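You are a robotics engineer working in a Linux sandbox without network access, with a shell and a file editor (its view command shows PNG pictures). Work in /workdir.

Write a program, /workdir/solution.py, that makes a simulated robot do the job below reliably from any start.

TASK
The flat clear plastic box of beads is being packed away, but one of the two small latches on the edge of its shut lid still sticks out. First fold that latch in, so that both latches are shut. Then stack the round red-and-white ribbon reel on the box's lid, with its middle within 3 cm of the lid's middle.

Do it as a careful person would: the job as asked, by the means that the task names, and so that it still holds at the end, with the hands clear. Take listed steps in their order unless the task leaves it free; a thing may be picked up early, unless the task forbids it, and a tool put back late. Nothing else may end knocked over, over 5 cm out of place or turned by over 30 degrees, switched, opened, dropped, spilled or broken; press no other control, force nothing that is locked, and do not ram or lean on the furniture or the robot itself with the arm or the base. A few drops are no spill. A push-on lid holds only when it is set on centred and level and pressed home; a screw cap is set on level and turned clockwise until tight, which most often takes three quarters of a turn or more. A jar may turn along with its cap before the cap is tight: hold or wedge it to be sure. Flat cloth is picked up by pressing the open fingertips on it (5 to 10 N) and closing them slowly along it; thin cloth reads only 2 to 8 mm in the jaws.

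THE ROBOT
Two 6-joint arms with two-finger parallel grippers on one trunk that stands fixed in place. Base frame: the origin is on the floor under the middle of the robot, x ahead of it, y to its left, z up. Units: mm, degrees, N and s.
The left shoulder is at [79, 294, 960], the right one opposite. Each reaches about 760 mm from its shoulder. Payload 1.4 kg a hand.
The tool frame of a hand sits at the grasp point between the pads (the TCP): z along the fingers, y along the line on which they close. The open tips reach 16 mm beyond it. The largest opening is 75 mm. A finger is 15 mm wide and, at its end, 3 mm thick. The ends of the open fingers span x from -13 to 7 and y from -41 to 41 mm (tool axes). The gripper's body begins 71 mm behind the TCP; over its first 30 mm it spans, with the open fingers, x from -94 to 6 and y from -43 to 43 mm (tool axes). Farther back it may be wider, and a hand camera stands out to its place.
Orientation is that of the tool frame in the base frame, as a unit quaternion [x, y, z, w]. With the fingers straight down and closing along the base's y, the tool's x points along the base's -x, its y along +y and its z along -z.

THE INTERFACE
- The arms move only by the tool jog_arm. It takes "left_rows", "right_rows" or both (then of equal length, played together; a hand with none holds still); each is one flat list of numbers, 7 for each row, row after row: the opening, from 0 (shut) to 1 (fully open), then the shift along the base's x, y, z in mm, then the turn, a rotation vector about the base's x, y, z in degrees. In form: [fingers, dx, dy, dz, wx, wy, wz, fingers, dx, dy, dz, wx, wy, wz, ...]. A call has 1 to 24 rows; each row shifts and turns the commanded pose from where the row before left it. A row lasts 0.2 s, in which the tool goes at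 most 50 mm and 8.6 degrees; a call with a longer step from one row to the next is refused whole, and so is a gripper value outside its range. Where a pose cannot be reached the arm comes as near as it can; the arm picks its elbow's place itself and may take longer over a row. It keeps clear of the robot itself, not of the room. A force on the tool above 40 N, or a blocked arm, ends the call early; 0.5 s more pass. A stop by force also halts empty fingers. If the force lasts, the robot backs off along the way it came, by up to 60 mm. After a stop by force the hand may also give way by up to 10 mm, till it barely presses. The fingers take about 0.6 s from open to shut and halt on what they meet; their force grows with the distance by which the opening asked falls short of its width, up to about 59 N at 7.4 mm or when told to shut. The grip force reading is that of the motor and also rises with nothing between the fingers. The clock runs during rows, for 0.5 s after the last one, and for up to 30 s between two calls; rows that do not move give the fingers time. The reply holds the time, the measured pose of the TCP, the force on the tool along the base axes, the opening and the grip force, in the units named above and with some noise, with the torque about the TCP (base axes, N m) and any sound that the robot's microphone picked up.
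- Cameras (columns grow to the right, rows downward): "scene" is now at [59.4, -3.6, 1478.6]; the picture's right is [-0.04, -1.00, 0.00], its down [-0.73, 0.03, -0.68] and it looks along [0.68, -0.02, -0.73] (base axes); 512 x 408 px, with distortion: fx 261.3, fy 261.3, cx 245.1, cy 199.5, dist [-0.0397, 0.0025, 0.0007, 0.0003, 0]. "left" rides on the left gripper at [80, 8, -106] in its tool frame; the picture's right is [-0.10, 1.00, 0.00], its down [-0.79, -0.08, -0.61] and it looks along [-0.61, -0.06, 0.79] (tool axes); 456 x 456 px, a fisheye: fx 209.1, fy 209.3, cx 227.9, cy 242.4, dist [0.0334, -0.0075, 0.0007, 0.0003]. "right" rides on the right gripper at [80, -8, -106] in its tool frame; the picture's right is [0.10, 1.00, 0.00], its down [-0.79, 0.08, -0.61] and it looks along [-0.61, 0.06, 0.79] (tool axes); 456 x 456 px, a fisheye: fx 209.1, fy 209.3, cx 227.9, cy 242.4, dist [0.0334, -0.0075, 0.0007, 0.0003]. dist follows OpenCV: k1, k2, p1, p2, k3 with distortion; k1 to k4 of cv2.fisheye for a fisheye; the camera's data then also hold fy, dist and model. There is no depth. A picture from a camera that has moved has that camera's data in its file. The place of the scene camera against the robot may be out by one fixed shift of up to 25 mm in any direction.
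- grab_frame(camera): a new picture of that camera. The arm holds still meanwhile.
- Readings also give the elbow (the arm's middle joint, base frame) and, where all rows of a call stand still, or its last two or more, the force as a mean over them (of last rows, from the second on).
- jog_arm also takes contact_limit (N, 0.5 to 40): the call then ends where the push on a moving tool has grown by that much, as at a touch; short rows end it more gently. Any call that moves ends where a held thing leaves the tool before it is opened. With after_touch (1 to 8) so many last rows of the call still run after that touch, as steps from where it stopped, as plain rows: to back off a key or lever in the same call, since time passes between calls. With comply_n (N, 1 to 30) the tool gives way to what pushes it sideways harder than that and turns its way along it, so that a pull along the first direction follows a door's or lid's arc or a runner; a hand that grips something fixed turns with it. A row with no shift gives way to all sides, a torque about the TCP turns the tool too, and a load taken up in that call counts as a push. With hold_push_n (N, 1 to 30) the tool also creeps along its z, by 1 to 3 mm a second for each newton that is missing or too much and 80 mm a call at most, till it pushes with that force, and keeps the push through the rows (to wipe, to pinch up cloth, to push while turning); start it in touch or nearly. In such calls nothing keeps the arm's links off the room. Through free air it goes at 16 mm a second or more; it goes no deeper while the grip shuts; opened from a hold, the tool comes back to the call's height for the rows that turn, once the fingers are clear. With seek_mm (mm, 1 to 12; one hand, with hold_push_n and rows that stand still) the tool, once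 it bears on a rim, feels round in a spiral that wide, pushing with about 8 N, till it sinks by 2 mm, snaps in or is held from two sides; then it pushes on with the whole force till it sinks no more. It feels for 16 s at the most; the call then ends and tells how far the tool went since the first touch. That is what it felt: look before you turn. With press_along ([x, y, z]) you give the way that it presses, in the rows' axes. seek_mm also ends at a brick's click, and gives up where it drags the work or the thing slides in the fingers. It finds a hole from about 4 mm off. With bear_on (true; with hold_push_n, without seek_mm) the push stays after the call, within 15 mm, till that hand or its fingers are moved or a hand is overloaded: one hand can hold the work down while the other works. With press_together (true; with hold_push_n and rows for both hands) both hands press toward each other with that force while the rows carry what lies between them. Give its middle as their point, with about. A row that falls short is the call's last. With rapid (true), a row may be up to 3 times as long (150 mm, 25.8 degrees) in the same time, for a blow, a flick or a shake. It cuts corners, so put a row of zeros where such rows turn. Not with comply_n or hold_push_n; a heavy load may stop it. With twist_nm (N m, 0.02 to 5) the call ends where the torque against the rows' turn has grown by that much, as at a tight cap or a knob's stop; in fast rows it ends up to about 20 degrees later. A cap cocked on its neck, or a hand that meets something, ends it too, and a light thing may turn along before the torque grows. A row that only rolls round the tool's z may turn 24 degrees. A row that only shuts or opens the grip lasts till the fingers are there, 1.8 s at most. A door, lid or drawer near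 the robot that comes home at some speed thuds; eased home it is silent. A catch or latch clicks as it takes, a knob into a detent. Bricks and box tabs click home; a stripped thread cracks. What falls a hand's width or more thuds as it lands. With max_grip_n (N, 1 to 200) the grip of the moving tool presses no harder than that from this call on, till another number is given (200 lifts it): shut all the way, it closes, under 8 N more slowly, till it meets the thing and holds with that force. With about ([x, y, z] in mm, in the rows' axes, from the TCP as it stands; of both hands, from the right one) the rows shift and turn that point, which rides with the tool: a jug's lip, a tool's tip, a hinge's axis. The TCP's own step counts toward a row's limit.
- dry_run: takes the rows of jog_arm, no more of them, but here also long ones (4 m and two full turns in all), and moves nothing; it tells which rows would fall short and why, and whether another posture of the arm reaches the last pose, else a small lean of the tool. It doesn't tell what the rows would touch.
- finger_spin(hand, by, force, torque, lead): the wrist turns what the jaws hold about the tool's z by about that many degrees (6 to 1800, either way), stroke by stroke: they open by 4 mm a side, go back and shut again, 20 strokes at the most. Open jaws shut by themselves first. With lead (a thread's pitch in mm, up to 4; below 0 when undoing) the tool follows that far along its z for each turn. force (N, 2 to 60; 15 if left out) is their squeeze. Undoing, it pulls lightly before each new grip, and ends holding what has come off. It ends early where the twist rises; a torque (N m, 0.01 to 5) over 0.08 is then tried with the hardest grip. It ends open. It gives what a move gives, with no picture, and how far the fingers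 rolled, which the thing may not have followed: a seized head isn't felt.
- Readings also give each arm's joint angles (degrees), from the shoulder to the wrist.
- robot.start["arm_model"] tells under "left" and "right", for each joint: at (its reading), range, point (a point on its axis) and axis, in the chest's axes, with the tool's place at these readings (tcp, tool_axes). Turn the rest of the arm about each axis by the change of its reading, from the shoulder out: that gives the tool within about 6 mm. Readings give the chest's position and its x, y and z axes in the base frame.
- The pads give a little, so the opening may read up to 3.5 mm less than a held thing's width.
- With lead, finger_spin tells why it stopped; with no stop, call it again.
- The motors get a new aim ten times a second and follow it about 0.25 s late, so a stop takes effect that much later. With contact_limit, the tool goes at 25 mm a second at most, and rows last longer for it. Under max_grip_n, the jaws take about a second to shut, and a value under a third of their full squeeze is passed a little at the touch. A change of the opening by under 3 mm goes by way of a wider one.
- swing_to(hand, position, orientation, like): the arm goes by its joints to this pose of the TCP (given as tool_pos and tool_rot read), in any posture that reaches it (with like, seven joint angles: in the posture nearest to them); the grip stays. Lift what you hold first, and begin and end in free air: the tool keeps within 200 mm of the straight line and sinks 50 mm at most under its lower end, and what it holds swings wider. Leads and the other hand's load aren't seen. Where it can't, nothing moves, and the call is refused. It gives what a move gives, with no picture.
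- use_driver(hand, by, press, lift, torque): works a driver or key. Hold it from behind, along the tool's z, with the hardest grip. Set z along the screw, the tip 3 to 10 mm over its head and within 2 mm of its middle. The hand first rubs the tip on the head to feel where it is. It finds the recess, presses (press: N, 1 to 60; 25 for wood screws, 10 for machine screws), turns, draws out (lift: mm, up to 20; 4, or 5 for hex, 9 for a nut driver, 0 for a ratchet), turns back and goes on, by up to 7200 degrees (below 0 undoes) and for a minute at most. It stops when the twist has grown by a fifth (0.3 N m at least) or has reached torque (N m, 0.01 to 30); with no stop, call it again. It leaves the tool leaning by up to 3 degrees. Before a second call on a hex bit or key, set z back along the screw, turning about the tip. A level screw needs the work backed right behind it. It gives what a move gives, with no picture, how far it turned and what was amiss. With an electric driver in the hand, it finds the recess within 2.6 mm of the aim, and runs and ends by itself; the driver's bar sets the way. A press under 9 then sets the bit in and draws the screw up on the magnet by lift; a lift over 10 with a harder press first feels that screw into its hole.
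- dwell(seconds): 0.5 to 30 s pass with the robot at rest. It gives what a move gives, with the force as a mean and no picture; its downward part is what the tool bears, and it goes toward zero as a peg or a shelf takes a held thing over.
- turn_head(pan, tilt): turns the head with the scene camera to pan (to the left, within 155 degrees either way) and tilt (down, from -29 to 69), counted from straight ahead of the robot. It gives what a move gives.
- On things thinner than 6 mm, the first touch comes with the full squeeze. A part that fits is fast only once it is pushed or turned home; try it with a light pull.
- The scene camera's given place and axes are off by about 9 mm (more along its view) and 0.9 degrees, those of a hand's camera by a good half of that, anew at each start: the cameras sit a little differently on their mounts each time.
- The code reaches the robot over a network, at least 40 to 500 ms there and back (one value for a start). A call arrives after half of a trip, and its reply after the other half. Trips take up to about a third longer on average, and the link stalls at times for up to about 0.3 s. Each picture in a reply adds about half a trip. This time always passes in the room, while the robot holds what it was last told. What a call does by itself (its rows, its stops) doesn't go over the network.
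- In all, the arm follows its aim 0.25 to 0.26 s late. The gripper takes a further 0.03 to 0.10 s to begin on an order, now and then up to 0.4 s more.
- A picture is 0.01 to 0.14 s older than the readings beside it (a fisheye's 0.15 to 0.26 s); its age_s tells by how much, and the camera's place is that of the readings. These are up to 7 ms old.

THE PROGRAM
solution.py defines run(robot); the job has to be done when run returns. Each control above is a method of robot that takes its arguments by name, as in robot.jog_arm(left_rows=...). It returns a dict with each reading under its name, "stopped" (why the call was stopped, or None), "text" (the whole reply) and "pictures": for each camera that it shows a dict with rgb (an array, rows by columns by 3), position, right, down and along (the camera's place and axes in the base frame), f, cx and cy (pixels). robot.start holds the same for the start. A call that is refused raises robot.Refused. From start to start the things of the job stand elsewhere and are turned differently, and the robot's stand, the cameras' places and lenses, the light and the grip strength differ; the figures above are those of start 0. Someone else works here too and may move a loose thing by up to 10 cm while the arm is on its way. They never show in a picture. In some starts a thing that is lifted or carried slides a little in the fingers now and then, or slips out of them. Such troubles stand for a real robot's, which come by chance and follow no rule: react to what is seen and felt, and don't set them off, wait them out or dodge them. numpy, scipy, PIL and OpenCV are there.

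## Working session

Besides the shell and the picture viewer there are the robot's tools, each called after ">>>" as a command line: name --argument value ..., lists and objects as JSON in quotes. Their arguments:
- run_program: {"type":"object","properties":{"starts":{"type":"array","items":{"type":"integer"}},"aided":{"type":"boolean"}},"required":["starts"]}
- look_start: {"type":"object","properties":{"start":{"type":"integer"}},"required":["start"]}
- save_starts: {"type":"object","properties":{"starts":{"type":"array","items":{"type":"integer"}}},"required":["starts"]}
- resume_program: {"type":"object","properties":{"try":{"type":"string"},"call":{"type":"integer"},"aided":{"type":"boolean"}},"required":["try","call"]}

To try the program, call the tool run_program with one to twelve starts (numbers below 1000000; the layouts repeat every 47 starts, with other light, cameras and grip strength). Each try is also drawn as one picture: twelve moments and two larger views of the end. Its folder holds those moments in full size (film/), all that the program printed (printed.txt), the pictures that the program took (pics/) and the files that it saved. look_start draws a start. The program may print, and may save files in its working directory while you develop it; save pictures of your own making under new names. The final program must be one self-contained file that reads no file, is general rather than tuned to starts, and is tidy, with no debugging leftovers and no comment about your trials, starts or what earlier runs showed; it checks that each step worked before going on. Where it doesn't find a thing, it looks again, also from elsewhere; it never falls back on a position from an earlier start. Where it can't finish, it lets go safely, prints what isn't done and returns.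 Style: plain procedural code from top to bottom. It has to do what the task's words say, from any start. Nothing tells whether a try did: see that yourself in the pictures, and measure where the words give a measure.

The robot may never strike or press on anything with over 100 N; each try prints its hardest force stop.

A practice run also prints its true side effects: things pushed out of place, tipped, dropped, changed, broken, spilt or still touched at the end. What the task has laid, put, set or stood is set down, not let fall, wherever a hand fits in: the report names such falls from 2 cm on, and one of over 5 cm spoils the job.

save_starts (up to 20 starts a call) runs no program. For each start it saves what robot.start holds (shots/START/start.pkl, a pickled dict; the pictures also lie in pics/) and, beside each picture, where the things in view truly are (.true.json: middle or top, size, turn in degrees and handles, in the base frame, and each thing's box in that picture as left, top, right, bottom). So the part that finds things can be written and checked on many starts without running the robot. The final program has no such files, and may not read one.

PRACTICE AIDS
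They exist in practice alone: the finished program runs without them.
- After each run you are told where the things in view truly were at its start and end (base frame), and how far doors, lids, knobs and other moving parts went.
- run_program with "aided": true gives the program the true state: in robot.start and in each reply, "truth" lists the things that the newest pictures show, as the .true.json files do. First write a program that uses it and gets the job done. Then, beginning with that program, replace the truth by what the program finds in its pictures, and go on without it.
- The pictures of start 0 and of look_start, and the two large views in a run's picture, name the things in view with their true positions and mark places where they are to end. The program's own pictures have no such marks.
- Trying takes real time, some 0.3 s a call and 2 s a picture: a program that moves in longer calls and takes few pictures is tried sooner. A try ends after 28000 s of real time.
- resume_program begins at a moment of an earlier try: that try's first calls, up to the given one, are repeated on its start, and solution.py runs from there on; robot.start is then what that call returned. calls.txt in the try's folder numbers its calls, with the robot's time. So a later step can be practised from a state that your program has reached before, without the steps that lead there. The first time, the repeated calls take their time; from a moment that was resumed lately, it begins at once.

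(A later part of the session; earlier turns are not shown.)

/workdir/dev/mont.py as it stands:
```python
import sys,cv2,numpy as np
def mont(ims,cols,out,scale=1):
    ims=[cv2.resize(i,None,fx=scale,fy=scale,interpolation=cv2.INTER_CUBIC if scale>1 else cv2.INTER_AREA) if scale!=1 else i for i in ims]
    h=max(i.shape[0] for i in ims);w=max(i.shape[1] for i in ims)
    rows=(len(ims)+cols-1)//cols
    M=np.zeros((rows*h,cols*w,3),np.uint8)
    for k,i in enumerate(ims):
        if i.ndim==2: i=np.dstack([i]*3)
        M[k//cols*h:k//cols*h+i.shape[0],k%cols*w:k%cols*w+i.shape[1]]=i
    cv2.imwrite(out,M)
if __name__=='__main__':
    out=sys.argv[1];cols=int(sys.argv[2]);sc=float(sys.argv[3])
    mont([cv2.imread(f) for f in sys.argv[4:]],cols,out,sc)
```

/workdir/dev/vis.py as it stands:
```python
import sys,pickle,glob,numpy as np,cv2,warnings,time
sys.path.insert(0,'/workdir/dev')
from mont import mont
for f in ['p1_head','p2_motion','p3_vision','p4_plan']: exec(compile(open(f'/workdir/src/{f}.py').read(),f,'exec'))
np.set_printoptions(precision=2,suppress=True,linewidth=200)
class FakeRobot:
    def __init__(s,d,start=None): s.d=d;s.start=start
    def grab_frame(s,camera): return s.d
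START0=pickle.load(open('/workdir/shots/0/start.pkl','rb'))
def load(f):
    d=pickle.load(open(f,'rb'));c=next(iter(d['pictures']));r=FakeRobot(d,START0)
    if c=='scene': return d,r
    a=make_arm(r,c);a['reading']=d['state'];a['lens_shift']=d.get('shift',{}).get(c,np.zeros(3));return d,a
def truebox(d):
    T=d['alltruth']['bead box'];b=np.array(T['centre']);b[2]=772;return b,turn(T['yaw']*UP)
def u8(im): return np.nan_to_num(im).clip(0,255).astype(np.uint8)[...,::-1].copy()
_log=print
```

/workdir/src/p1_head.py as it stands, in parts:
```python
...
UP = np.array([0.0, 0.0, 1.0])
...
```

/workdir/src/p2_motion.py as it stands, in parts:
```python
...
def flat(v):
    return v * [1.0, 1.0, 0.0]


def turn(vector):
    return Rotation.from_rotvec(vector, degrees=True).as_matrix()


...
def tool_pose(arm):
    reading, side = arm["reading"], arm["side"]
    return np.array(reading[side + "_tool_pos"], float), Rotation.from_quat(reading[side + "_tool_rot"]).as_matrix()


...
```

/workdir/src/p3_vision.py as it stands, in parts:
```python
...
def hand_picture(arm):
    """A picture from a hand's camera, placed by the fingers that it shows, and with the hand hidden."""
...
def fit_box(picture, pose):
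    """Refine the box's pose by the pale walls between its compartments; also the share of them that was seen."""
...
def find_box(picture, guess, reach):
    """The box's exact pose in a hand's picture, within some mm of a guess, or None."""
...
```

```bash
cd /workdir; r=runs/023_start114; grep -n -E 'box s|reel s|GRAB right|carry_reel' $r/dev.log | head -32 | sed 's/stack_reel>//; s/carry_reel>//; s/shut_latch>//; s/|.*//' | cut -c1-130; ls $r/g*right.pkl | head -12 | tr '\n' ' '; grep -B2 -A1 'share 0.[67]' runs/023_start140/dev.log | cut -c1-130
```

```text
5:4 GRAB right hand_picture
12:  box score 0.76 [ 19.4 -16.5   0. ]
13:  box share 1.00 [727.2  -4.8 775.4] [-1.8  0.2  0.2]
21:13 GRAB right fold_latch>approach_wall>hand_picture
22:  box score 0.70 [-5.3 11.   9.8]
23:  box share 1.00 [730.7   5.6 777.5] [-0.2 -1.7  0.7]
27:16 GRAB right fold_latch>approach_wall>hand_picture
28:  box score 0.72 [-3.5 -9.3 13.6]
29:  box share 1.00 [731.6   8.5 783.5] [-0.4 -0.6 -0.6]
48:  box score 0.76 [0. 0. 0.]
49:  box share 1.00 [727.1  -6.1 776.3] [-1.5  0.3 -0. ]
55:31 70.3 l reach_out>park>travel [449.1, 360.8, 928.3] F [4.2, -0.8, -0.2] o 74.9 0.1 
56:32 73.5 l reach_out>park>travel [300.5, 409.8, 960.5] F [2.7, 0.3, 0.4] o 74.9 0.0 
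57:33 78.1 r reach_out>travel [675.7, -26.2, 851.8] F [0.9, 0.6, 0.0] o 74.9 0.0 
58:34 GRAB right hand_picture
59:  box score 0.60 [-23.   -4.9  14.5]
60:  box share 0.76 [721.1   1.8 781.2] [-0.9 -1.  -0.1]
61:35 80.9 r travel [665.7, -204.8, 838.9] F [2.8, 0.3, 1.6] o 74.9 0.1 
62:36 GRAB right hand_picture
63:  reel score 0.76 rest 0.15 [ 697.9 -204.   770.3] [-0.6  1.4] [ 2.  -0.3 -1.7]
65:37 83.0 r grip_reel>move_exactly [668.9, -207.9, 794.3] F [-1.8, 0.4, 1.9] o 74.9 0.1 
66:38 GRAB right grip_reel>hand_picture
67:  reel score 0.74 rest 0.44 [ 695.9 -203.8  771. ] [-3.1  2.2] [-1.7  0.3  2.7]
68:39 85.1 r let_go>set_grip [668.8, -208.0, 794.2] F [-0.3, 0.4, 1.3] o 74.9 0.1 
69:40 87.3 r let_go [653.3, -210.9, 833.7] F [4.1, 0.7, -3.0] o 74.9 0.0 
76:44 97.4 r reach_out>travel [675.7, -26.1, 851.8] F [-2.8, -0.7, 0.6] o 74.9 0.0 
77:45 GRAB right hand_picture
78:  box score 0.63 [-25.9  -8.3  16. ]
79:  box share 0.53 [704.8 -10.3 788.9] [-3.  -4.7 -9. ]
85:48 108.5 r reach_out>travel [671.8, -24.5, 850.4] F [-6.2, -3.1, 1.8] o 74.9 0.0 
86:49 GRAB right hand_picture
87:  box score 0.62 [-29.7 -11.6  18.3]
runs/023_start114/g004_right.pkl runs/023_start114/g013_right.pkl runs/023_start114/g016_right.pkl runs/023_start114/g034_right.pkl runs/023_start114/g036_right.pkl runs/023_start114/g038_right.pkl runs/023_start114/g045_right.pkl runs/023_start114/g049_right.pkl runs/023_start114/g053_right.pkl runs/023_start114/g057_right.pkl runs/023_start114/g061_right.pkl runs/023_start114/g065_right.pkl 12 GRAB left shut_latch>fold_latch>approach_wall>hand_picture
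  box score 0.60 [-29.8 -16.8  31.3]
  box share 0.67 [679.2  40.9 833.7] [ 3.4 14.   6.9]
13 29.9 l shut_latch>survey>park>travel [299.2, 409.9, 960.7] F [-0.2, 0.5, -0.5] o 0.0 40.0 | 70.0 [736.0, 71.0, 760.0] 91.0 [706
--
16 GRAB left shut_latch>fold_latch>approach_wall>hand_picture
  box score 0.61 [-32.5 -16.7  32.7]
  box share 0.75 [730.6  55.5 788.4] [ 8.8 -1.4 13.2]
  replanned 50.74115246106996 -14.847838984558315
```

```bash
cd /workdir; r=runs/023_start114; python3 dev/cam.py /tmp/a.png 3 1.5 50,130,400,440 $r/g045_right.pkl $r/g036_right.pkl $r/g038_right.pkl runs/023_start140/g012_left.pkl runs/023_start99/g00[45]_right.pkl runs/023_start137/g00[45]_right.pkl
```

```text
(no output)
```

View /tmp/a.png

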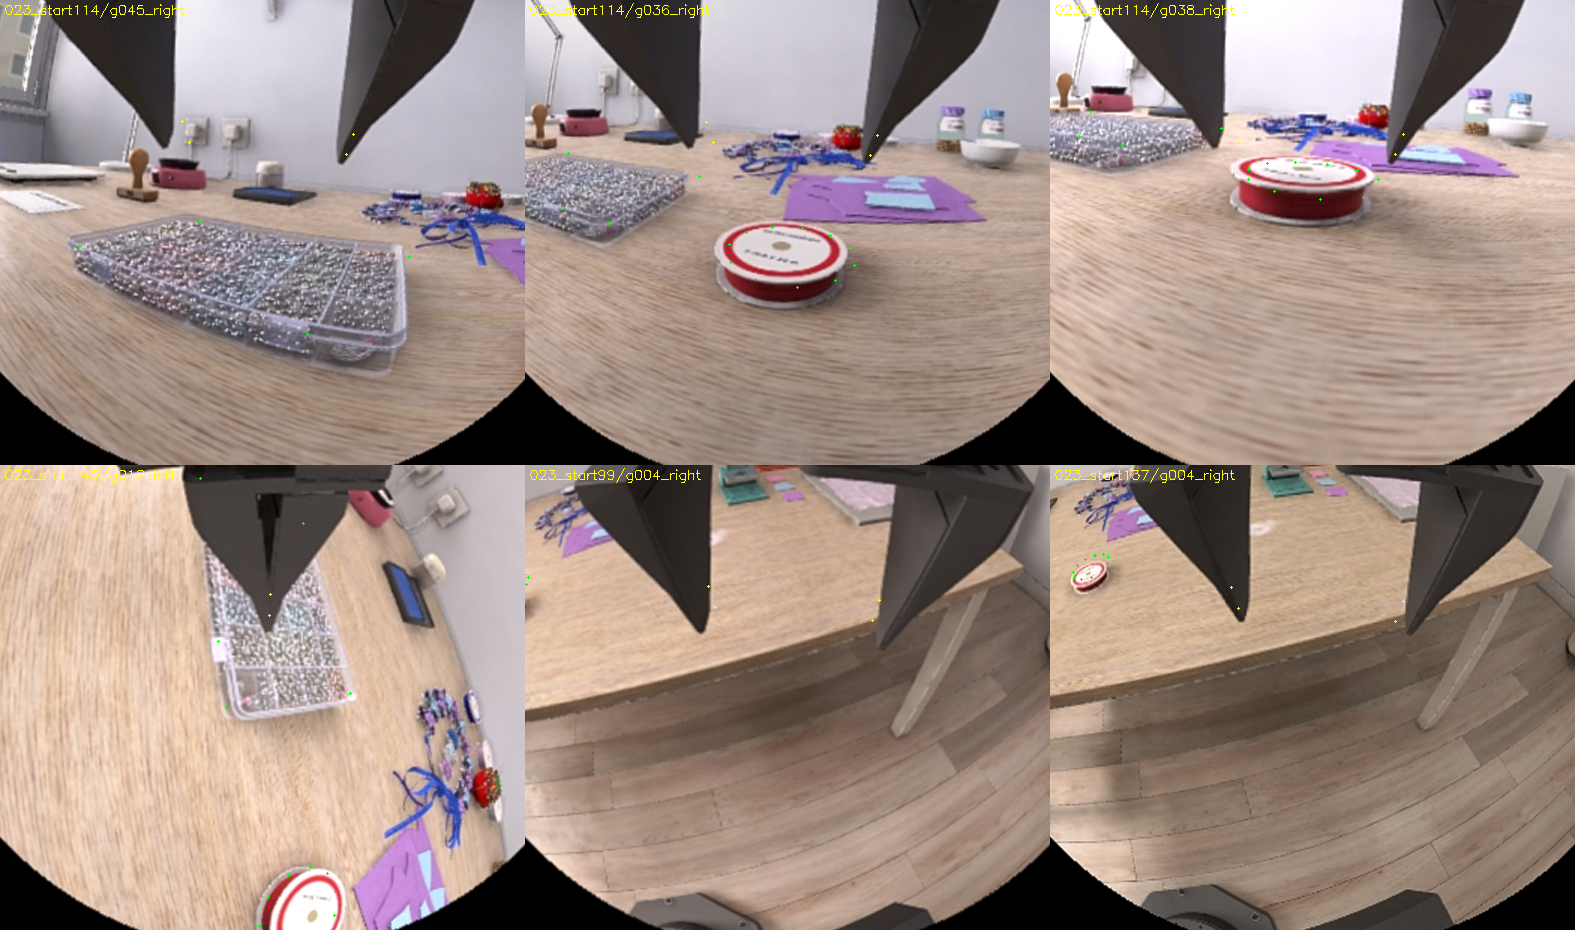

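```bash
cd /workdir/dev; cat > tbox.py <<'E'
import vis,os
from vis import *
vis._log=lambda *a:L.append(a)
fs=[f for f in sorted(glob.glob('/workdir/runs/0[1-9]*/g*t.pkl')) if f[14:17]>='015' and f[14:17] not in('017','018','021') and '016_start13' not in f and '016_start4' not in f]
REF=pickle.load(open('ref.pkl','rb')) if os.path.exists('ref.pkl') else {}
part=int(sys.argv[1]);rng=np.random.default_rng(part);n=0;sh=[];t0=time.time()
for f in fs[part%2::2] if part>=0 else fs:
    if f in REF and (REF[f] is None or part<0): continue
    d,a=load(f);w=d['who'];L=[]
    if not('approach_wall' in w or 'inspect' in w or 'view_box' in w or ('drag' in w and 'reel' not in w)) or 'bead box' not in d['alltruth']: REF[f]=None;continue
    a['clarity']=1;p=hand_picture(a);g=truebox(d)
    if part<0:
        best=(None,0)
        for k in range(40):
            r=fit_box(p,(g[0]+rng.normal(0,min(k,9),3),g[1]))
            if r[1]>best[1] and np.linalg.norm(flat(r[0][0]-g[0]))<22: best=r
            if best[1]>.93: break
        REF[f]=best;print(f[14:],best[1],best[0][0]-g[0]) if best[1]<.93 else 0;continue
    ref=REF[f][0];low=tool_pose(a)[0][2]-ref[0][2]<45
    guess=(ref[0]+rng.normal(0,4,3),ref[1]@turn(rng.normal(0,1,3))) if low else (ref[0]+rng.normal(0,11,3),g[1]@turn(rng.normal(0,1.5)*UP))
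    r=find_box(p,guess,18 if low else 54);n+=1
    if r is None or np.linalg.norm(r[0]-ref[0])>3: print(f[14:],low,(guess[0]-ref[0]).round(),None if r is None else (r[0]-ref[0]).round(1),[l[0].strip() for l in L])
    else: sh.append(float(L[-1][0].split()[-1]))
if part<0: pickle.dump(REF,open('ref.pkl','wb'))
else: print(n,'shares',np.sort(sh)[:8],'%.1fs each'%((time.time()-t0)/n))
E
export OMP_NUM_THREADS=1; time python3 tbox.py -1; python3 tbox.py 0 > /tmp/o & python3 tbox.py 1; wait; cat /tmp/o
cat > t.py <<'E'
from vis import *
for r in sorted(glob.glob('/workdir/runs/02[03]_start*')):
  for side in 'left','right':
    o=[]
    for f in sorted(glob.glob(r+f'/g*{side}.pkl')):
        d,a=load(f)
        if d['state'][side+'_opening']>74 and len(o)<4: hand_picture(a);o.append(np.r_[a['lens_shift'],a['clarity']])
    o=np.array(o)
    if len(o)>1 and (np.ptp(o[:,:3],axis=0).max()>1.5 or o[0,3]<.5): print(r[14:],side,*o.round(1))
    elif len(o)==0 or o[0,3]<.5: print(r[14:],side,o)
E
python3 t.py
```

```text
020_start1 left [0.5 6.  0.4 0.4] [0.7 6.2 0.4 0.6] [1.2 6.2 0.1 0.6] [0.3 6.5 1.2 0.7]
020_start4 right [[  3.5   -4.   -11.5    0.48]]
023_start113 left [ 7.8  3.1 -7.3  0.7] [ 9.6  2.9 -7.9 -0. ] [ 7.8  2.7 -7.4  0.7]
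023_start124 left [-3.6  6.9 15.2  0.5] [-3.8  6.5 14.8  0.7] [-3.7  6.5 15.2  0.7] [-4.   6.5 15.2  0.7]
023_start137 right [[-1.7  4.2 -0.6  0.4]]
023_start99 right [[-12.3    0.7    5.5    0.21]]Traceback (most recent call last):
  File "/workdir/dev/tbox.py", line 6, in <module>
    part=int(sys.argv[1]);rng=np.random.default_rng(part);n=0;sh=[];t0=time.time()
                              ~~~~~~~~~~~~~~~~~~~~~^^^^^^
  File "numpy/random/_generator.pyx", line 5082, in numpy.random._generator.default_rng
  File "numpy/random/_pcg64.pyx", line 123, in numpy.random._pcg64.PCG64.__init__
  File "numpy/random/bit_generator.pyx", line 535, in numpy.random.bit_generator.BitGenerator.__init__
  File "numpy/random/bit_generator.pyx", line 315, in numpy.random.bit_generator.SeedSequence.__init__
  File "numpy/random/bit_generator.pyx", line 389, in numpy.random.bit_generator.SeedSequence.get_assembled_entropy
  File "numpy/random/bit_generator.pyx", line 140, in numpy.random.bit_generator._coerce_to_uint32_array
  File "numpy/random/bit_generator.pyx", line 70, in numpy.random.bit_generator._int_to_uint32_array
ValueError: expected non-negative integer

real	0m0.690s
user	0m0.436s
sys	0m0.087s
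Traceback (most recent call last):
  File "/workdir/dev/tbox.py", line 19, in <module>
    ref=REF[f][0];low=tool_pose(a)[0][2]-ref[0][2]<45
        ~~~^^^
KeyError: '/workdir/runs/015_start0/g011_left.pkl'
Traceback (most recent call last):
  File "/workdir/dev/tbox.py", line 19, in <module>
    ref=REF[f][0];low=tool_pose(a)[0][2]-ref[0][2]<45
        ~~~^^^
KeyError: '/workdir/runs/015_start0/g008_left.pkl'
```

```bash
cd /workdir; ls; wc -l src/*; cat src/p1_head.py src/p2_motion.py
```

```text
__pycache__
dev
pics
runs
shots
solution.py
src
start0
   55 src/p1_head.py
  177 src/p2_motion.py
  273 src/p3_vision.py
  182 src/p4_plan.py
  322 src/p5_task.py
 1009 total
"""Fold in the bead box's open latch, then stack the ribbon reel on the middle of its lid.

Lengths are in mm and angles in degrees. A pose is a position and a 3 x 3 matrix whose columns are
its axes in the base frame.
"""
import cv2
import numpy as np
from scipy import ndimage
from scipy.optimize import least_squares
from scipy.spatial.transform import Rotation

UP = np.array([0.0, 0.0, 1.0])
TABLE_Z = 750.0
MAP_HALF, MAP_PITCH = 500, 5
HEAD_VIEWS = [(0, 52), (0, 40), (25, 48), (-25, 48)]

# The hand, in its tool frame.
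TIP_CORNERS = np.array([[x, y, 16.0] for x in (-4, 7) for y in (-2.5, 2.5)])
FINGER_EDGES = np.array([[0, 0.36, -1], [0, -0.36, -1], [-0.96, 0.3, -1], [-0.96, -0.3, -1]])
BODY_CORNERS = np.array([[x, y, -71.0] for x in (-94, 6) for y in (-43, 43)])
FINGER_OUTLINE = np.array([[6.7, 21.2, -47], [6.6, 6.9, -12.3], [6.7, 2, 13.5], [6, 0.7, 15.1], [-2.1, -0.2, 15.5],
                           [-14.6, -0.2, 3.3], [-43, 1.6, -28.7]])
PAD = np.array([-1.0, 0.0, 5.0])
LENS = np.array([80.0, 0.0, -106.0])
CAMERA_BODY, CAMERA_RADIUS = np.array([86.0, 0.0, -116.0]), 19.0

# The arm.
DEAD_BAND = np.array([0.2, 0.75, 0.3, 0.3, 0.25, 0.22])
# How far the hand gives way, for each N and each squared mm of its distance from the base.
SOFTNESS = 1.37e-5
# How far from its base an arm can fold a latch or push a wall, by the angle that the wall faces away from it.
FOLD_REACH = [60, 90, 120, 150, 180], [712, 692, 635, 520, 440]
PUSH_REACH = [90, 120, 165], [712, 688, 630]
PICK_REACH, PUT_REACH = 640.0, 715.0

# The box. Its frame lies in the middle of its lid, with x along it and y toward the latches.
BOX_HALF, BOX_HEIGHT = np.array([93.0, 64.5]), 23.0
LATCHES = -50.5, 50.5
TURNING_DRAG = 90.0
CELL = np.array([30.25, 30.55])
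# Brightness, redness and yellowness of its compartments against the table.
BEAD_TONES = 0.01 * np.dstack([
    [[-18, -19, -19, -19, -17, -13], [-23, -21, -15, -17, -22, -11],
     [-20, -15, -18, -18, -23, -10], [-7, -26, -20, -21, -23, -11]],
    [[5, -3, 1, 2, 0, 5], [-1, -3, -8, 4, 5, -1], [-1, -4, -2, 5, 9, -2], [1, -1, -5, 8, 6, -1]],
    [[-8, -19, -25, -21, -18, -9], [-18, -19, -31, -23, -14, -8],
     [-20, -19, -27, -14, -11, -16], [-15, -19, -30, -16, -16, -18]]])

# The reel. Its frame lies in the middle of its top.
REEL_RADIUS, REEL_HEIGHT = 36.0, 16.0
RING_RADII, RIBBON_RADIUS = (26.6, 31.6), 30.6
# How far above the lid it is carried.
CLEARANCE = 20.0
# Tones of its white top, of the red ring on that, and of its ribbon.
REEL_TONES = np.array([[0.15, 0, -0.15], [-0.8, 0.8, 0.7], [-1.2, 0.8, 0.6]])


# ---------------------------------------------------------------- geometry

def unit(v):
    return v / np.linalg.norm(v, axis=-1, keepdims=True)


def flat(v):
    return v * [1.0, 1.0, 0.0]


def turn(vector):
    return Rotation.from_rotvec(vector, degrees=True).as_matrix()


def heading(v):
    return np.degrees(np.arctan2(v[..., 1], v[..., 0]))


def wrap(angle):
    return (angle + 180) % 360 - 180


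# ---------------------------------------------------------------- arms

def make_arm(robot, side):
    """The arm's measures, taken from its model, and the state that its moves keep up to date."""
    model = robot.start["arm_model"][side]
    foot, shoulder, _, elbow, wrist, swivel, _ = np.array(model["point"], float)
    tool_axes, tcp = np.array(model["tool_axes"], float), np.array(model["tcp"], float)
    neck = (swivel - wrist) @ tool_axes[2]
    arm = {
        "robot": robot, "side": side, "reading": robot.start,
        "base": np.array(robot.start["chest position"]) + [foot[0], foot[1], shoulder[2]],
        "hip": np.linalg.norm(flat(shoulder - foot)),
        "upper": np.linalg.norm(elbow - shoulder), "fore": np.linalg.norm(wrist - elbow), "neck": neck,
        "hand": tool_axes @ (tcp - wrist) * [1, 0, 1] - [0, 0, neck],
        "grip": 1.0, "lead": np.zeros(6), "trim": np.zeros(3), "lens_shift": np.zeros(3), "clarity": -1, "clicks": 0,
    }
    arm["aim"] = tool_pose(arm)
    return arm


def tool_pose(arm):
    reading, side = arm["reading"], arm["side"]
    return np.array(reading[side + "_tool_pos"], float), Rotation.from_quat(reading[side + "_tool_rot"]).as_matrix()


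def joints(arm, position, axes):
    """Joint angles (swing, shoulder, elbow, wrist, lean, roll) of tool poses, and the reach to spare."""
    swivel = position - axes @ arm["hand"] - arm["base"]
    out = unit(flat(swivel))
    x, z = axes[..., 0], axes[..., 2]
    pitch = np.arctan2((z * out).sum(-1), -z[..., 2])
    lean = np.arcsin((z * np.cross(UP, out)).sum(-1))
    unrolled = -np.cos(pitch)[..., None] * out - np.sin(pitch)[..., None] * UP
    roll = np.arctan2((np.cross(unrolled, x) * z).sum(-1), (unrolled * x).sum(-1))
    ahead = (swivel * out).sum(-1) - arm["hip"] - arm["neck"] * np.sin(pitch)
    above = swivel[..., 2] + arm["neck"] * np.cos(pitch)
    upper, fore = arm["upper"], arm["fore"]
    spare = upper + fore - np.hypot(ahead, above)
    span = np.clip(np.hypot(ahead, above), 50, upper + fore - 5)
    shoulder = np.arctan2(above, ahead) + np.arccos((span ** 2 + upper ** 2 - fore ** 2) / (2 * span * upper))
    elbow = -np.arccos((span ** 2 - upper ** 2 - fore ** 2) / (2 * upper * fore))
    angles = [np.radians(heading(out)), shoulder, elbow, pitch - shoulder - elbow, lean, roll]
    return np.degrees(np.stack(angles, -1)), spare


def hand_axes(swing, pitch, lean, roll):
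    angles = np.stack(np.broadcast_arrays(swing, 180 - pitch, -lean), -1)
    return Rotation.from_euler("ZYX", angles, degrees=True).as_matrix() @ turn(np.multiply.outer(roll, UP))


def pose_of(arm, angles):
    swing, shoulder, elbow, wrist, lean, roll = angles
    pitch = shoulder + elbow + wrist
    slopes = np.radians([0, shoulder, shoulder + elbow, pitch - 90])
    links = np.array([arm["hip"], arm["upper"], arm["fore"], arm["neck"]])
    axes = hand_axes(swing, pitch, lean, roll)
    swivel = turn(swing * UP) @ [links @ np.cos(slopes), 0, links @ np.sin(slopes)]
    return arm["base"] + swivel + axes @ arm["hand"], axes


def strain(arm, position, axes):
    """A cost that grows toward the limits of the arm and is infinite beyond them."""
    angles, spare = joints(arm, position, axes)
    fits = (spare > 9) & (spare < 300) & (abs(angles[..., 3] - 76) < 82) & (abs(angles[..., 5]) < 112)
    return np.where(fits, 0.4 * np.maximum(36 - spare, 0) + 0.03 * abs(angles[..., 5]), np.inf)


def postures(arm, target, coarse=1):
    """Many orientations of the hand near a target, and how far each is tilted from upright."""
    grid = np.mgrid[-20:61:5 * coarse, -50:51:5 * coarse, -105:106:7.5 * coarse].reshape(3, -1)
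    axes = hand_axes(heading(target - arm["base"]), *grid)
    return axes, np.degrees(np.arccos(-axes[:, 2, 2].clip(-1, 1)))


def jog(arm, poses, **options):
    """Command these poses, one to a row. Returns False if the robot cut the move short."""
    rows = []
    for position, axes in poses:
        spin = Rotation.from_matrix(axes @ arm["aim"][1].T).as_rotvec(degrees=True)
        shift = position - arm["aim"][0]
        parts = int(max(np.linalg.norm(shift) / 48, np.linalg.norm(spin) / 8.4)) + 1
        rows += [[arm["grip"], *(shift / parts), *(spin / parts)]] * parts
        arm["aim"] = position, axes
    for first in range(0, len(rows), 24):
        numbers = np.ravel(rows[first:first + 24]).tolist()
        reply = arm["reading"] = arm["robot"].jog_arm(**{arm["side"] + "_rows": numbers}, **options)
        arm["clicks"] += "click" in str(reply.get("heard"))
        if reply["stopped"] or "out of reach" in reply["text"]:
            arm["aim"] = tool_pose(arm)
            return False
    return True


def move(arm, places, axes=None, step=30.0):
    """Take the tool through one or more places, leading each joint by its dead band and slowing near full stretch."""
    position, present = tool_pose(arm)
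    axes = present if axes is None else axes
    angles = joints(arm, position, present)[0]
    poses, shares = [], np.linspace(0, 1, 50)
    for place in np.atleast_2d(places):
        change = joints(arm, place, axes)[0] - angles
        arm["lead"] = np.where(abs(change) > 0.06, DEAD_BAND * np.sign(change), arm["lead"])
        stretching = 12 * abs(change[2] / (angles[2] + shares[1:] * change[2]))
        pace = stretching.clip(max(np.linalg.norm(place - position) / step, abs(change).max() / 7, 0.1))
        rows = np.r_[0, pace.cumsum()] / len(pace)
        for share in np.interp(np.linspace(0, rows[-1], int(rows[-1]) + 2)[1:], rows, shares):
            on_way, turned = pose_of(arm, angles + share * change)
            on_way[2] = position[2] + share * (place[2] - position[2])
            poses.append(pose_of(arm, joints(arm, on_way + arm["trim"], turned)[0] + arm["lead"]))
        position, angles = place, angles + change
    return jog(arm, poses)


def move_exactly(arm, place, axes, step=30.0, within=1.5):
    """A move through free air that is trimmed until the tool reads where it should be."""
    for _ in range(4):
        if not move(arm, place, axes, step):
            return False
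        miss = place - tool_pose(arm)[0]
        if np.linalg.norm(miss) < within:
            return True
        arm["trim"] = np.clip(arm["trim"] + 0.6 * miss.clip(-5, 5), -12, 12)
    return np.linalg.norm(miss) < within + 3


def travel(arm, place, axes):
    """Go to a pose by way of a height at which the hand clears the things on the table."""
    position = tool_pose(arm)[0]
    if position[2] < TABLE_Z + 90:
        move(arm, flat(position) + (TABLE_Z + 100) * UP)
    move(arm, [flat(place) + max(place[2], TABLE_Z + 100) * UP, place], axes)


def set_grip(arm, opening, **options):
    arm["grip"] = opening
    jog(arm, [arm["aim"]] * 3, **options)
    return arm["reading"][arm["side"] + "_opening"]


def park(arm):
    """Bring the hand to its side of the robot, out of the head camera's view of the table."""
    place = flat(arm["base"]) + [240, 110 * np.sign(arm["base"][1]), TABLE_Z + 210]
    if np.linalg.norm(tool_pose(arm)[0] - place) > 30:
        travel(arm, place, hand_axes(heading(place - arm["base"]), 10, 0, 0))


def reach_out(arms, arm, grip, place, axes):
    """Send one hand over the table, once the other one is out of its way."""
    for other in arms:
        if other is not arm:
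            park(other)
    arm["grip"] = grip
    travel(arm, place, axes)
```

```bash
cd /workdir; cat src/p3_vision.py
```

```text
# ---------------------------------------------------------------- pictures

def project(picture, points):
    x, y, z = np.moveaxis((points - picture["position"]) @ picture["axes"], -1, 0)
    off_axis, k = np.hypot(x, y) + 1e-9, picture["dist"]
    if picture["model"] == "fisheye":
        r, terms = np.arctan2(off_axis, z), [k[3], k[2], k[1], k[0], 1]
    else:
        r, terms = np.minimum(off_axis / np.maximum(z, 1), 2), [k[4], k[1], k[0], 1]
    scale = r * np.polyval(terms, r * r) / off_axis
    return np.stack([picture["f"] * x * scale + picture["cx"], picture["fy"] * y * scale + picture["cy"]], -1)


def sample(picture, points):
    """The colours seen at an array of points; NaN where the camera does not see them."""
    pixels = project(picture, points).astype(np.float32).reshape(len(points), -1, 2)
    colours = cv2.remap(picture["rgb"], pixels, None, cv2.INTER_LINEAR, borderValue=(np.nan,) * 3)
    return colours.reshape(points.shape)


def lattice(origin, axes, xs, ys):
    return origin + np.multiply.outer(ys, axes[:, 1])[:, None] + np.multiply.outer(xs, axes[:, 0])


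def tones(rgb):
    """Brightness, redness and yellowness as logarithms, so that light and colour cast only shift them."""
    red, green, blue = np.moveaxis(np.log((rgb + 12) / 180), -1, 0)
    return np.stack([green, red - 1.5 * green + 0.5 * blue, red - blue], -1).astype(np.float32)


def take_picture(robot, camera):
    picture = dict(robot.grab_frame(camera=camera)["pictures"][camera])
    picture["rgb"] = np.array(picture["rgb"], np.float32)
    picture["axes"] = np.array([picture["right"], picture["down"], picture["along"]], float).T
    return picture


def hide(picture, points):
    """Mark the part of a picture that a body with these corners covers as unseen."""
    hull = cv2.convexHull(project(picture, points).round().astype(np.int32))
    covered = cv2.fillConvexPoly(np.zeros(picture["rgb"].shape[:2], np.uint8), hull, 1)
    picture["rgb"][cv2.dilate(covered, np.ones((5, 5))) > 0] = np.nan


def hand_picture(arm):
    """A picture from a hand's camera, placed by the fingers that it shows, and with the hand hidden."""
    picture = take_picture(arm["robot"], arm["side"])
    position, axes = tool_pose(arm)
    opening = arm["reading"][arm["side"] + "_opening"]
    stops = np.interp(np.arange(32), [0, 6, 12, 21, 25, 31], [0, 1, 2, 4, 5, 6])
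    finger = np.stack([np.interp(stops, range(7), column) for column in FINGER_OUTLINE.T], -1) + [0, opening / 2, 0]
    fingers = position + np.stack([finger, finger[::-1] * [1, -1, 1]]) @ axes.T
    if opening > 74 and arm["grip"] == 1:
        brightness = np.sqrt(picture["rgb"].mean(-1))
        inward = unit(np.gradient(project(picture, fingers), axis=1)).reshape(-1, 2)[:, ::-1] * [1, -1]
        shift = np.zeros(3)
        for step, count, gap in (2, 10, 2.5), (0.7, 4, 1.5), (0.2, 4, 1.2):
            shifts = shift + step * (np.indices([2 * count + 1] * 3).reshape(3, -1).T - count)
            pixels = project(picture, fingers.reshape(-1, 3) - shifts[:, None] @ axes.T)
            outer, inner = (cv2.remap(brightness, (pixels + side * inward).astype(np.float32), None, cv2.INTER_LINEAR)
                            for side in (-gap, gap))
            contrast = np.tanh((outer - inner) / 5)
            best = contrast.mean(1).argmax()
            shift, clarity = shifts[best], np.percentile(contrast[best], 15)
        if clarity > arm["clarity"]:
            arm["lens_shift"], arm["clarity"] = shift, clarity
    picture["position"] = picture["position"] + axes @ arm["lens_shift"]
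    rows, columns = np.indices(picture["rgb"].shape[:2])
    picture["rgb"][np.hypot(columns - picture["cx"], rows - picture["cy"]) > 1.14 * picture["f"]] = np.nan
    picture["rgb"][int(project(picture, fingers[0, 0])[1]):] = np.nan
    for finger in fingers:
        hide(picture, finger)
    return picture


def plane_view(picture, pose, half, pitch):
    """The tones on a square of the plane of a pose, as if seen from straight above."""
    count = 2 * int(half / pitch) + 1
    line = pitch * (np.arange(3 * count) - (3 * count - 1) / 2) / 3
    return tones(cv2.resize(sample(picture, lattice(*pose, line, line)), (count, count), interpolation=cv2.INTER_AREA))


def likeness(view, pattern):
    """The correlation of a pattern with each place in a view, leaving out what is unknown in either."""
    def slide(a, b):
        return cv2.matchTemplate(a, b, cv2.TM_CCORR)

    seen, known = (np.isfinite(layers[..., 0]).astype(np.float32) for layers in (view, pattern))
    count = slide(seen, known).clip(1)
    score = 0
    for got, wanted in zip(*(cv2.split(np.nan_to_num(layers).astype(np.float32)) for layers in (view, pattern))):
        got_sum, wanted_sum, noise = slide(got, known), slide(seen, wanted), 0.05 * wanted.var() * known.sum()
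        got_spread = (slide(got * got, known) - got_sum ** 2 / count).clip(0) + noise
        wanted_spread = (slide(seen, wanted * wanted) - wanted_sum ** 2 / count).clip(0) + noise
        score += (slide(got, wanted) - got_sum * wanted_sum / count) / np.sqrt(got_spread * wanted_spread)
    return score / 3 * np.minimum(2 * count / known.sum(), 1)


def search(picture, looks, half, pitch, guesses, reach, turns=(0,)):
    """The score and pose at which a thing that looks so fits best, in the planes of some guessed poses."""
    line = pitch * np.arange(-(half // pitch), half // pitch + 1)
    found = []
    for origin, axes in guesses:
        view = plane_view(picture, (origin, axes), half + reach, pitch)
        for angle in turns:
            turned = axes @ turn(angle * UP)
            score = likeness(view, looks((picture["position"] - origin) @ turned, lattice(0, turn(-angle * UP), line, line)))
            ys, xs = pitch * (np.indices(score.shape).reshape(2, -1) - len(score) // 2)
            best = np.where(np.hypot(xs, ys) <= reach, score.ravel(), -1).argmax()
            found.append((score.flat[best], (origin + axes @ [xs[best], ys[best], 0], turned)))
    return max(found, key=lambda one: one[0])


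def nearer_and_farther(picture, pose, rise, step):
    """Poses along the line of sight, up to some mm higher or lower, in steps of apparent size."""
    sight = pose[0] - picture["position"]
    count = np.ceil(min(rise / max(-sight[2], 1), 0.35) / step)
    return [(picture["position"] + np.exp(step * k) * sight, pose[1]) for k in np.arange(-count, count + 1)]


def snap(picture, pose, marks, normals, offsets, weights, level):
    """The pose that shifts marks on a thing by the offsets measured along their normals, and what is left over."""
    sights = pose[0] + (marks + offsets[:, None] * normals) @ pose[1].T - picture["position"]
    pixels = [project(picture, pose[0] + (marks + step) @ pose[1].T) for step in (0, normals, np.cross(UP, normals))]
    across, along = pixels[1] - pixels[0], unit(pixels[2] - pixels[0])
    pixels_per_mm = abs(across[:, 0] * along[:, 1] - across[:, 1] * along[:, 0])

    def changed(change):
        return pose[0] + change[:3], pose[1] @ turn(change[3:])

    def misfit(change):
        position, axes = changed(change)
        eye, ways = (picture["position"] - position) @ axes, sights @ axes
        hits = eye + ways * ((marks[:, 2] - eye[2]) / ways[:, 2])[:, None]
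        return pixels_per_mm * ((hits - marks) * normals).sum(-1)

    def cost(change):
        return np.r_[weights * misfit(change), 8 * (changed(change)[1][:, 2] - level), 0.01 * change]

    change = least_squares(cost, np.zeros(6), loss="soft_l1", f_scale=0.5).x
    return changed(change), abs(misfit(change))


def box_looks(eye, points):
    """The tones that an eye sees at a lattice of points on the lid's plane, in the box's frame."""
    beads = (points + 6 * (points - eye) / max(eye[2], 1))[..., :2]
    column, row = np.moveaxis((beads / CELL + [3, 2]).clip(0, [5, 3]).astype(int), -1, 0)
    outside = (abs(beads) - CELL * [3, 2]).max(-1, keepdims=True)
    pattern = BEAD_TONES[row, column] * (([0, 0, 5] - outside) / 4 + 0.5).clip(0, 1)
    return np.where(outside < 16, cv2.GaussianBlur(pattern, (0, 0), 0.8), np.nan)


def fit_box(picture, pose):
    """Refine the box's pose by the pale walls between its compartments; also the share of them that was seen."""
    marks = np.array([[x, y + 0.5, 0] for x in range(-2, 3) for y in range(-2, 2)]
                     + [[x + 0.5, y, 0] for x in range(-3, 3) for y in range(-1, 2)]) * [*CELL, 0] - [0, 0, 4]
    normals = np.repeat(np.eye(3)[:2], [20, 18], axis=0)
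    for reach, length in (9, 25), (4, 15), (2.5, 12):
        steps = np.arange(-reach - 3, reach + 3.1, 0.25)
        strips = (marks[:, None, None] + steps[:, None, None] * normals[:, None, None]
                  + np.arange(-length, length + 1)[:, None] * np.cross(UP, normals)[:, None, None])
        blue = np.sort(np.log(sample(picture, pose[0] + strips @ pose[1].T)[..., 2] + 12))
        profiles = ndimage.gaussian_filter1d(blue[..., :3 * length // 2].mean(2), 2, axis=1)
        ridges = np.nan_to_num(profiles[:, 12:-12] - (profiles[:, :-24] + profiles[:, 24:]) / 2)
        weights = (ridges.max(1) / 0.06).clip(0, 1)
        pose, misfit = snap(picture, pose, marks, normals, steps[12 + ridges.argmax(1)], weights, UP)
    return pose, ((misfit < 1) * weights).sum() / max(np.isfinite(profiles).all(1).sum(), 12)


def spot_box(picture, guess, reach):
    """The box's rough pose in a hand's picture, within some mm of a guess, or None."""
    _, pose = search(picture, box_looks, 132, 6, nearer_and_farther(picture, guess, reach / 2, 0.12), reach, [-8, 0, 8])
    score, pose = search(picture, box_looks, 132, 4, nearer_and_farther(picture, pose, 15, 0.05), 16, [-4, 0, 4])
    _log('  box score %.2f' % score, pose[0] - guess[0])  # DEV
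    return pose if score > 0.42 else None


def find_box(picture, guess, reach):
    """The box's exact pose in a hand's picture, within some mm of a guess, or None."""
    rough = spot_box(picture, guess, reach)
    if rough is None:
        return None
    starts = [rough, guess] if np.linalg.norm(rough[0] - guess[0]) < 18 else [rough]
    pose, share = max((fit_box(picture, start) for start in starts), key=lambda fit: fit[1])
    _log('  box share %.2f' % share, pose[0], Rotation.from_matrix(pose[1] @ guess[1].T).as_rotvec(degrees=True))  # DEV
    return pose if share > 0.7 and pose[1][2, 2] > 0.98 else None


def reel_parts(eye, points):
    """How much of the reel's top, its red ring and its ribbon an eye sees toward a lattice of points in its frame."""
    def within(radius, places):
        gap = radius - np.linalg.norm(places, axis=-1)
        return (gap / (np.hypot(*np.gradient(gap)).clip(0.1, 8)) + 0.5).clip(0, 1)

    ways = points - eye
    drift = flat(ways) / (-ways[..., 2:]).clip(0.1)
    hits = flat(eye) + eye[2] * drift
    depth = (-(hits * drift).sum(-1) / (drift ** 2).sum(-1).clip(1e-6)).clip(1, REEL_HEIGHT - 1)
    top = within(REEL_RADIUS, hits)
    ring = within(RING_RADII[1], hits) - within(RING_RADII[0], hits)
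    ribbon = within(RIBBON_RADIUS, hits + depth[..., None] * drift) * (1 - top) * (1 - within(REEL_RADIUS, hits + drift))
    return np.dstack([top, ring, ribbon])


def reel_looks(eye, points):
    return cv2.GaussianBlur(reel_parts(eye, points) @ REEL_TONES, (0, 0), 1)


def find_reel(picture, guess, reach):
    """The reel's pose in a hand's picture, within some mm of a guess, or None."""
    def facing(place, normal):
        side = unit(np.cross(level, place - eye))
        return place, np.column_stack([side, np.cross(normal, side), normal])

    def misfit(change, blur):
        position, axes = pose[0] + change[:3], pose[1] @ turn([*change[3:], 0])
        parts = np.dstack([reel_parts((eye - position) @ axes, (points - position) @ axes), seen, redness])
        parts = cv2.GaussianBlur(np.where(seen[..., None], parts, 0), (0, 0), blur)[seen]
        rest = parts[:, :4] @ np.linalg.lstsq(parts[:, :4], parts[:, 4], rcond=None)[0] - parts[:, 4]
        return np.r_[rest / (parts[:, 4].std() + 1) / len(rest) ** 0.5, 0.007 * change[:3], 0.003 * change[3:]]

    eye, place, level = picture["position"], guess[0], guess[1][:, 2]
    screen = facing(place, unit(eye - place))
    to_reel = screen[1].T @ facing(place, level)[1]
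    screens = [(eye + size * (place - eye), screen[1]) for size in np.geomspace(0.8, 1.25, 5)]
    score, (place, _) = search(picture, lambda *view: reel_looks(*(part @ to_reel for part in view)), 44, 2, screens, reach)
    pose, line = facing(place, level), np.arange(-45, 46)
    points = lattice(*facing(place, unit(eye - place)), line, line)
    redness = sample(picture, points) @ [1, -1.5, 0.5]
    near = reel_parts((eye - place) @ pose[1], (points - place) @ pose[1]).any(-1)
    seen = np.isfinite(redness) & ndimage.binary_dilation(near, iterations=6)
    if score < 0.3 or seen.sum() < 500:
        _log('  reel not found', score)  # DEV
        return None
    change = np.zeros(5)
    for blur in 3, 1.3:
        fit = least_squares(misfit, change, args=(blur,), max_nfev=15, ftol=1e-4)
        change = fit.x
    pose = place + change[:3], pose[1] @ turn([*change[3:], 0])
    _log('  reel score %.2f rest %.2f' % (score, 2 * fit.cost), pose[0], pose[1][:2, 2] * 57, change[:3])  # DEV
    return pose if 2 * fit.cost < 0.25 else None


def sticking_out(picture, box, along):
    """How plainly a pale tab stands out from the lid's edge at a latch: about 1 if open and 0 if shut."""
    def paleness(xs, ys):
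        red, _, blue = np.log(sample(picture, lattice(box[0] - 3 * box[1][:, 2], box[1], xs, ys)) + 12).mean((0, 1))
        return 1.5 * blue - red

    def contrast(ys):
        xs = along + np.arange(-4, 5)
        return paleness(xs, ys) - np.fmax(paleness(xs - 16, ys), paleness(xs + 16, ys))

    root, end = (contrast(BOX_HALF[1] + start + np.arange(4)) for start in (0.5, 7))
    _log('  latch %d root %.3f end %.3f' % (along, root, end))  # DEV
    return end / max(root, end, 0.03)


def free_table(picture, box, reel):
    """A map round the box of the distance to any other thing or edge, and where the table's front edge is."""
    middle = flat(box[0]) + TABLE_Z * UP
    view = cv2.GaussianBlur(np.nan_to_num(plane_view(picture, (middle, np.eye(3)), MAP_HALF, MAP_PITCH), nan=-3), (0, 0), 0.8)
    even = (cv2.morphologyEx(view, cv2.MORPH_GRADIENT, np.ones((3, 3))) < [0.13, 0.05, 0.06]).all(-1)
    line = np.arange(-MAP_HALF, MAP_HALF + 1, MAP_PITCH)
    from_box = (abs(lattice(0, box[1].T, line, line)[..., :2]) - BOX_HALF).max(-1)
    parts, _ = ndimage.label(ndimage.binary_opening(even, iterations=2))
    table = parts == np.bincount(parts[(parts > 0) & (from_box < 100)], minlength=1).argmax()
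    front = middle[0] + line[(table.mean(0) > 0.2).argmax()]
    from_reel = np.linalg.norm(flat(lattice(middle - reel[0], np.eye(3), line, line)), axis=-1) - REEL_RADIUS
    free = ndimage.median_filter(table, 5) | (from_box < 25) | (from_reel < 45) | (middle[0] + line < front + 15)
    return MAP_PITCH * (ndimage.distance_transform_edt(free) - ndimage.distance_transform_edt(~free)), front
```

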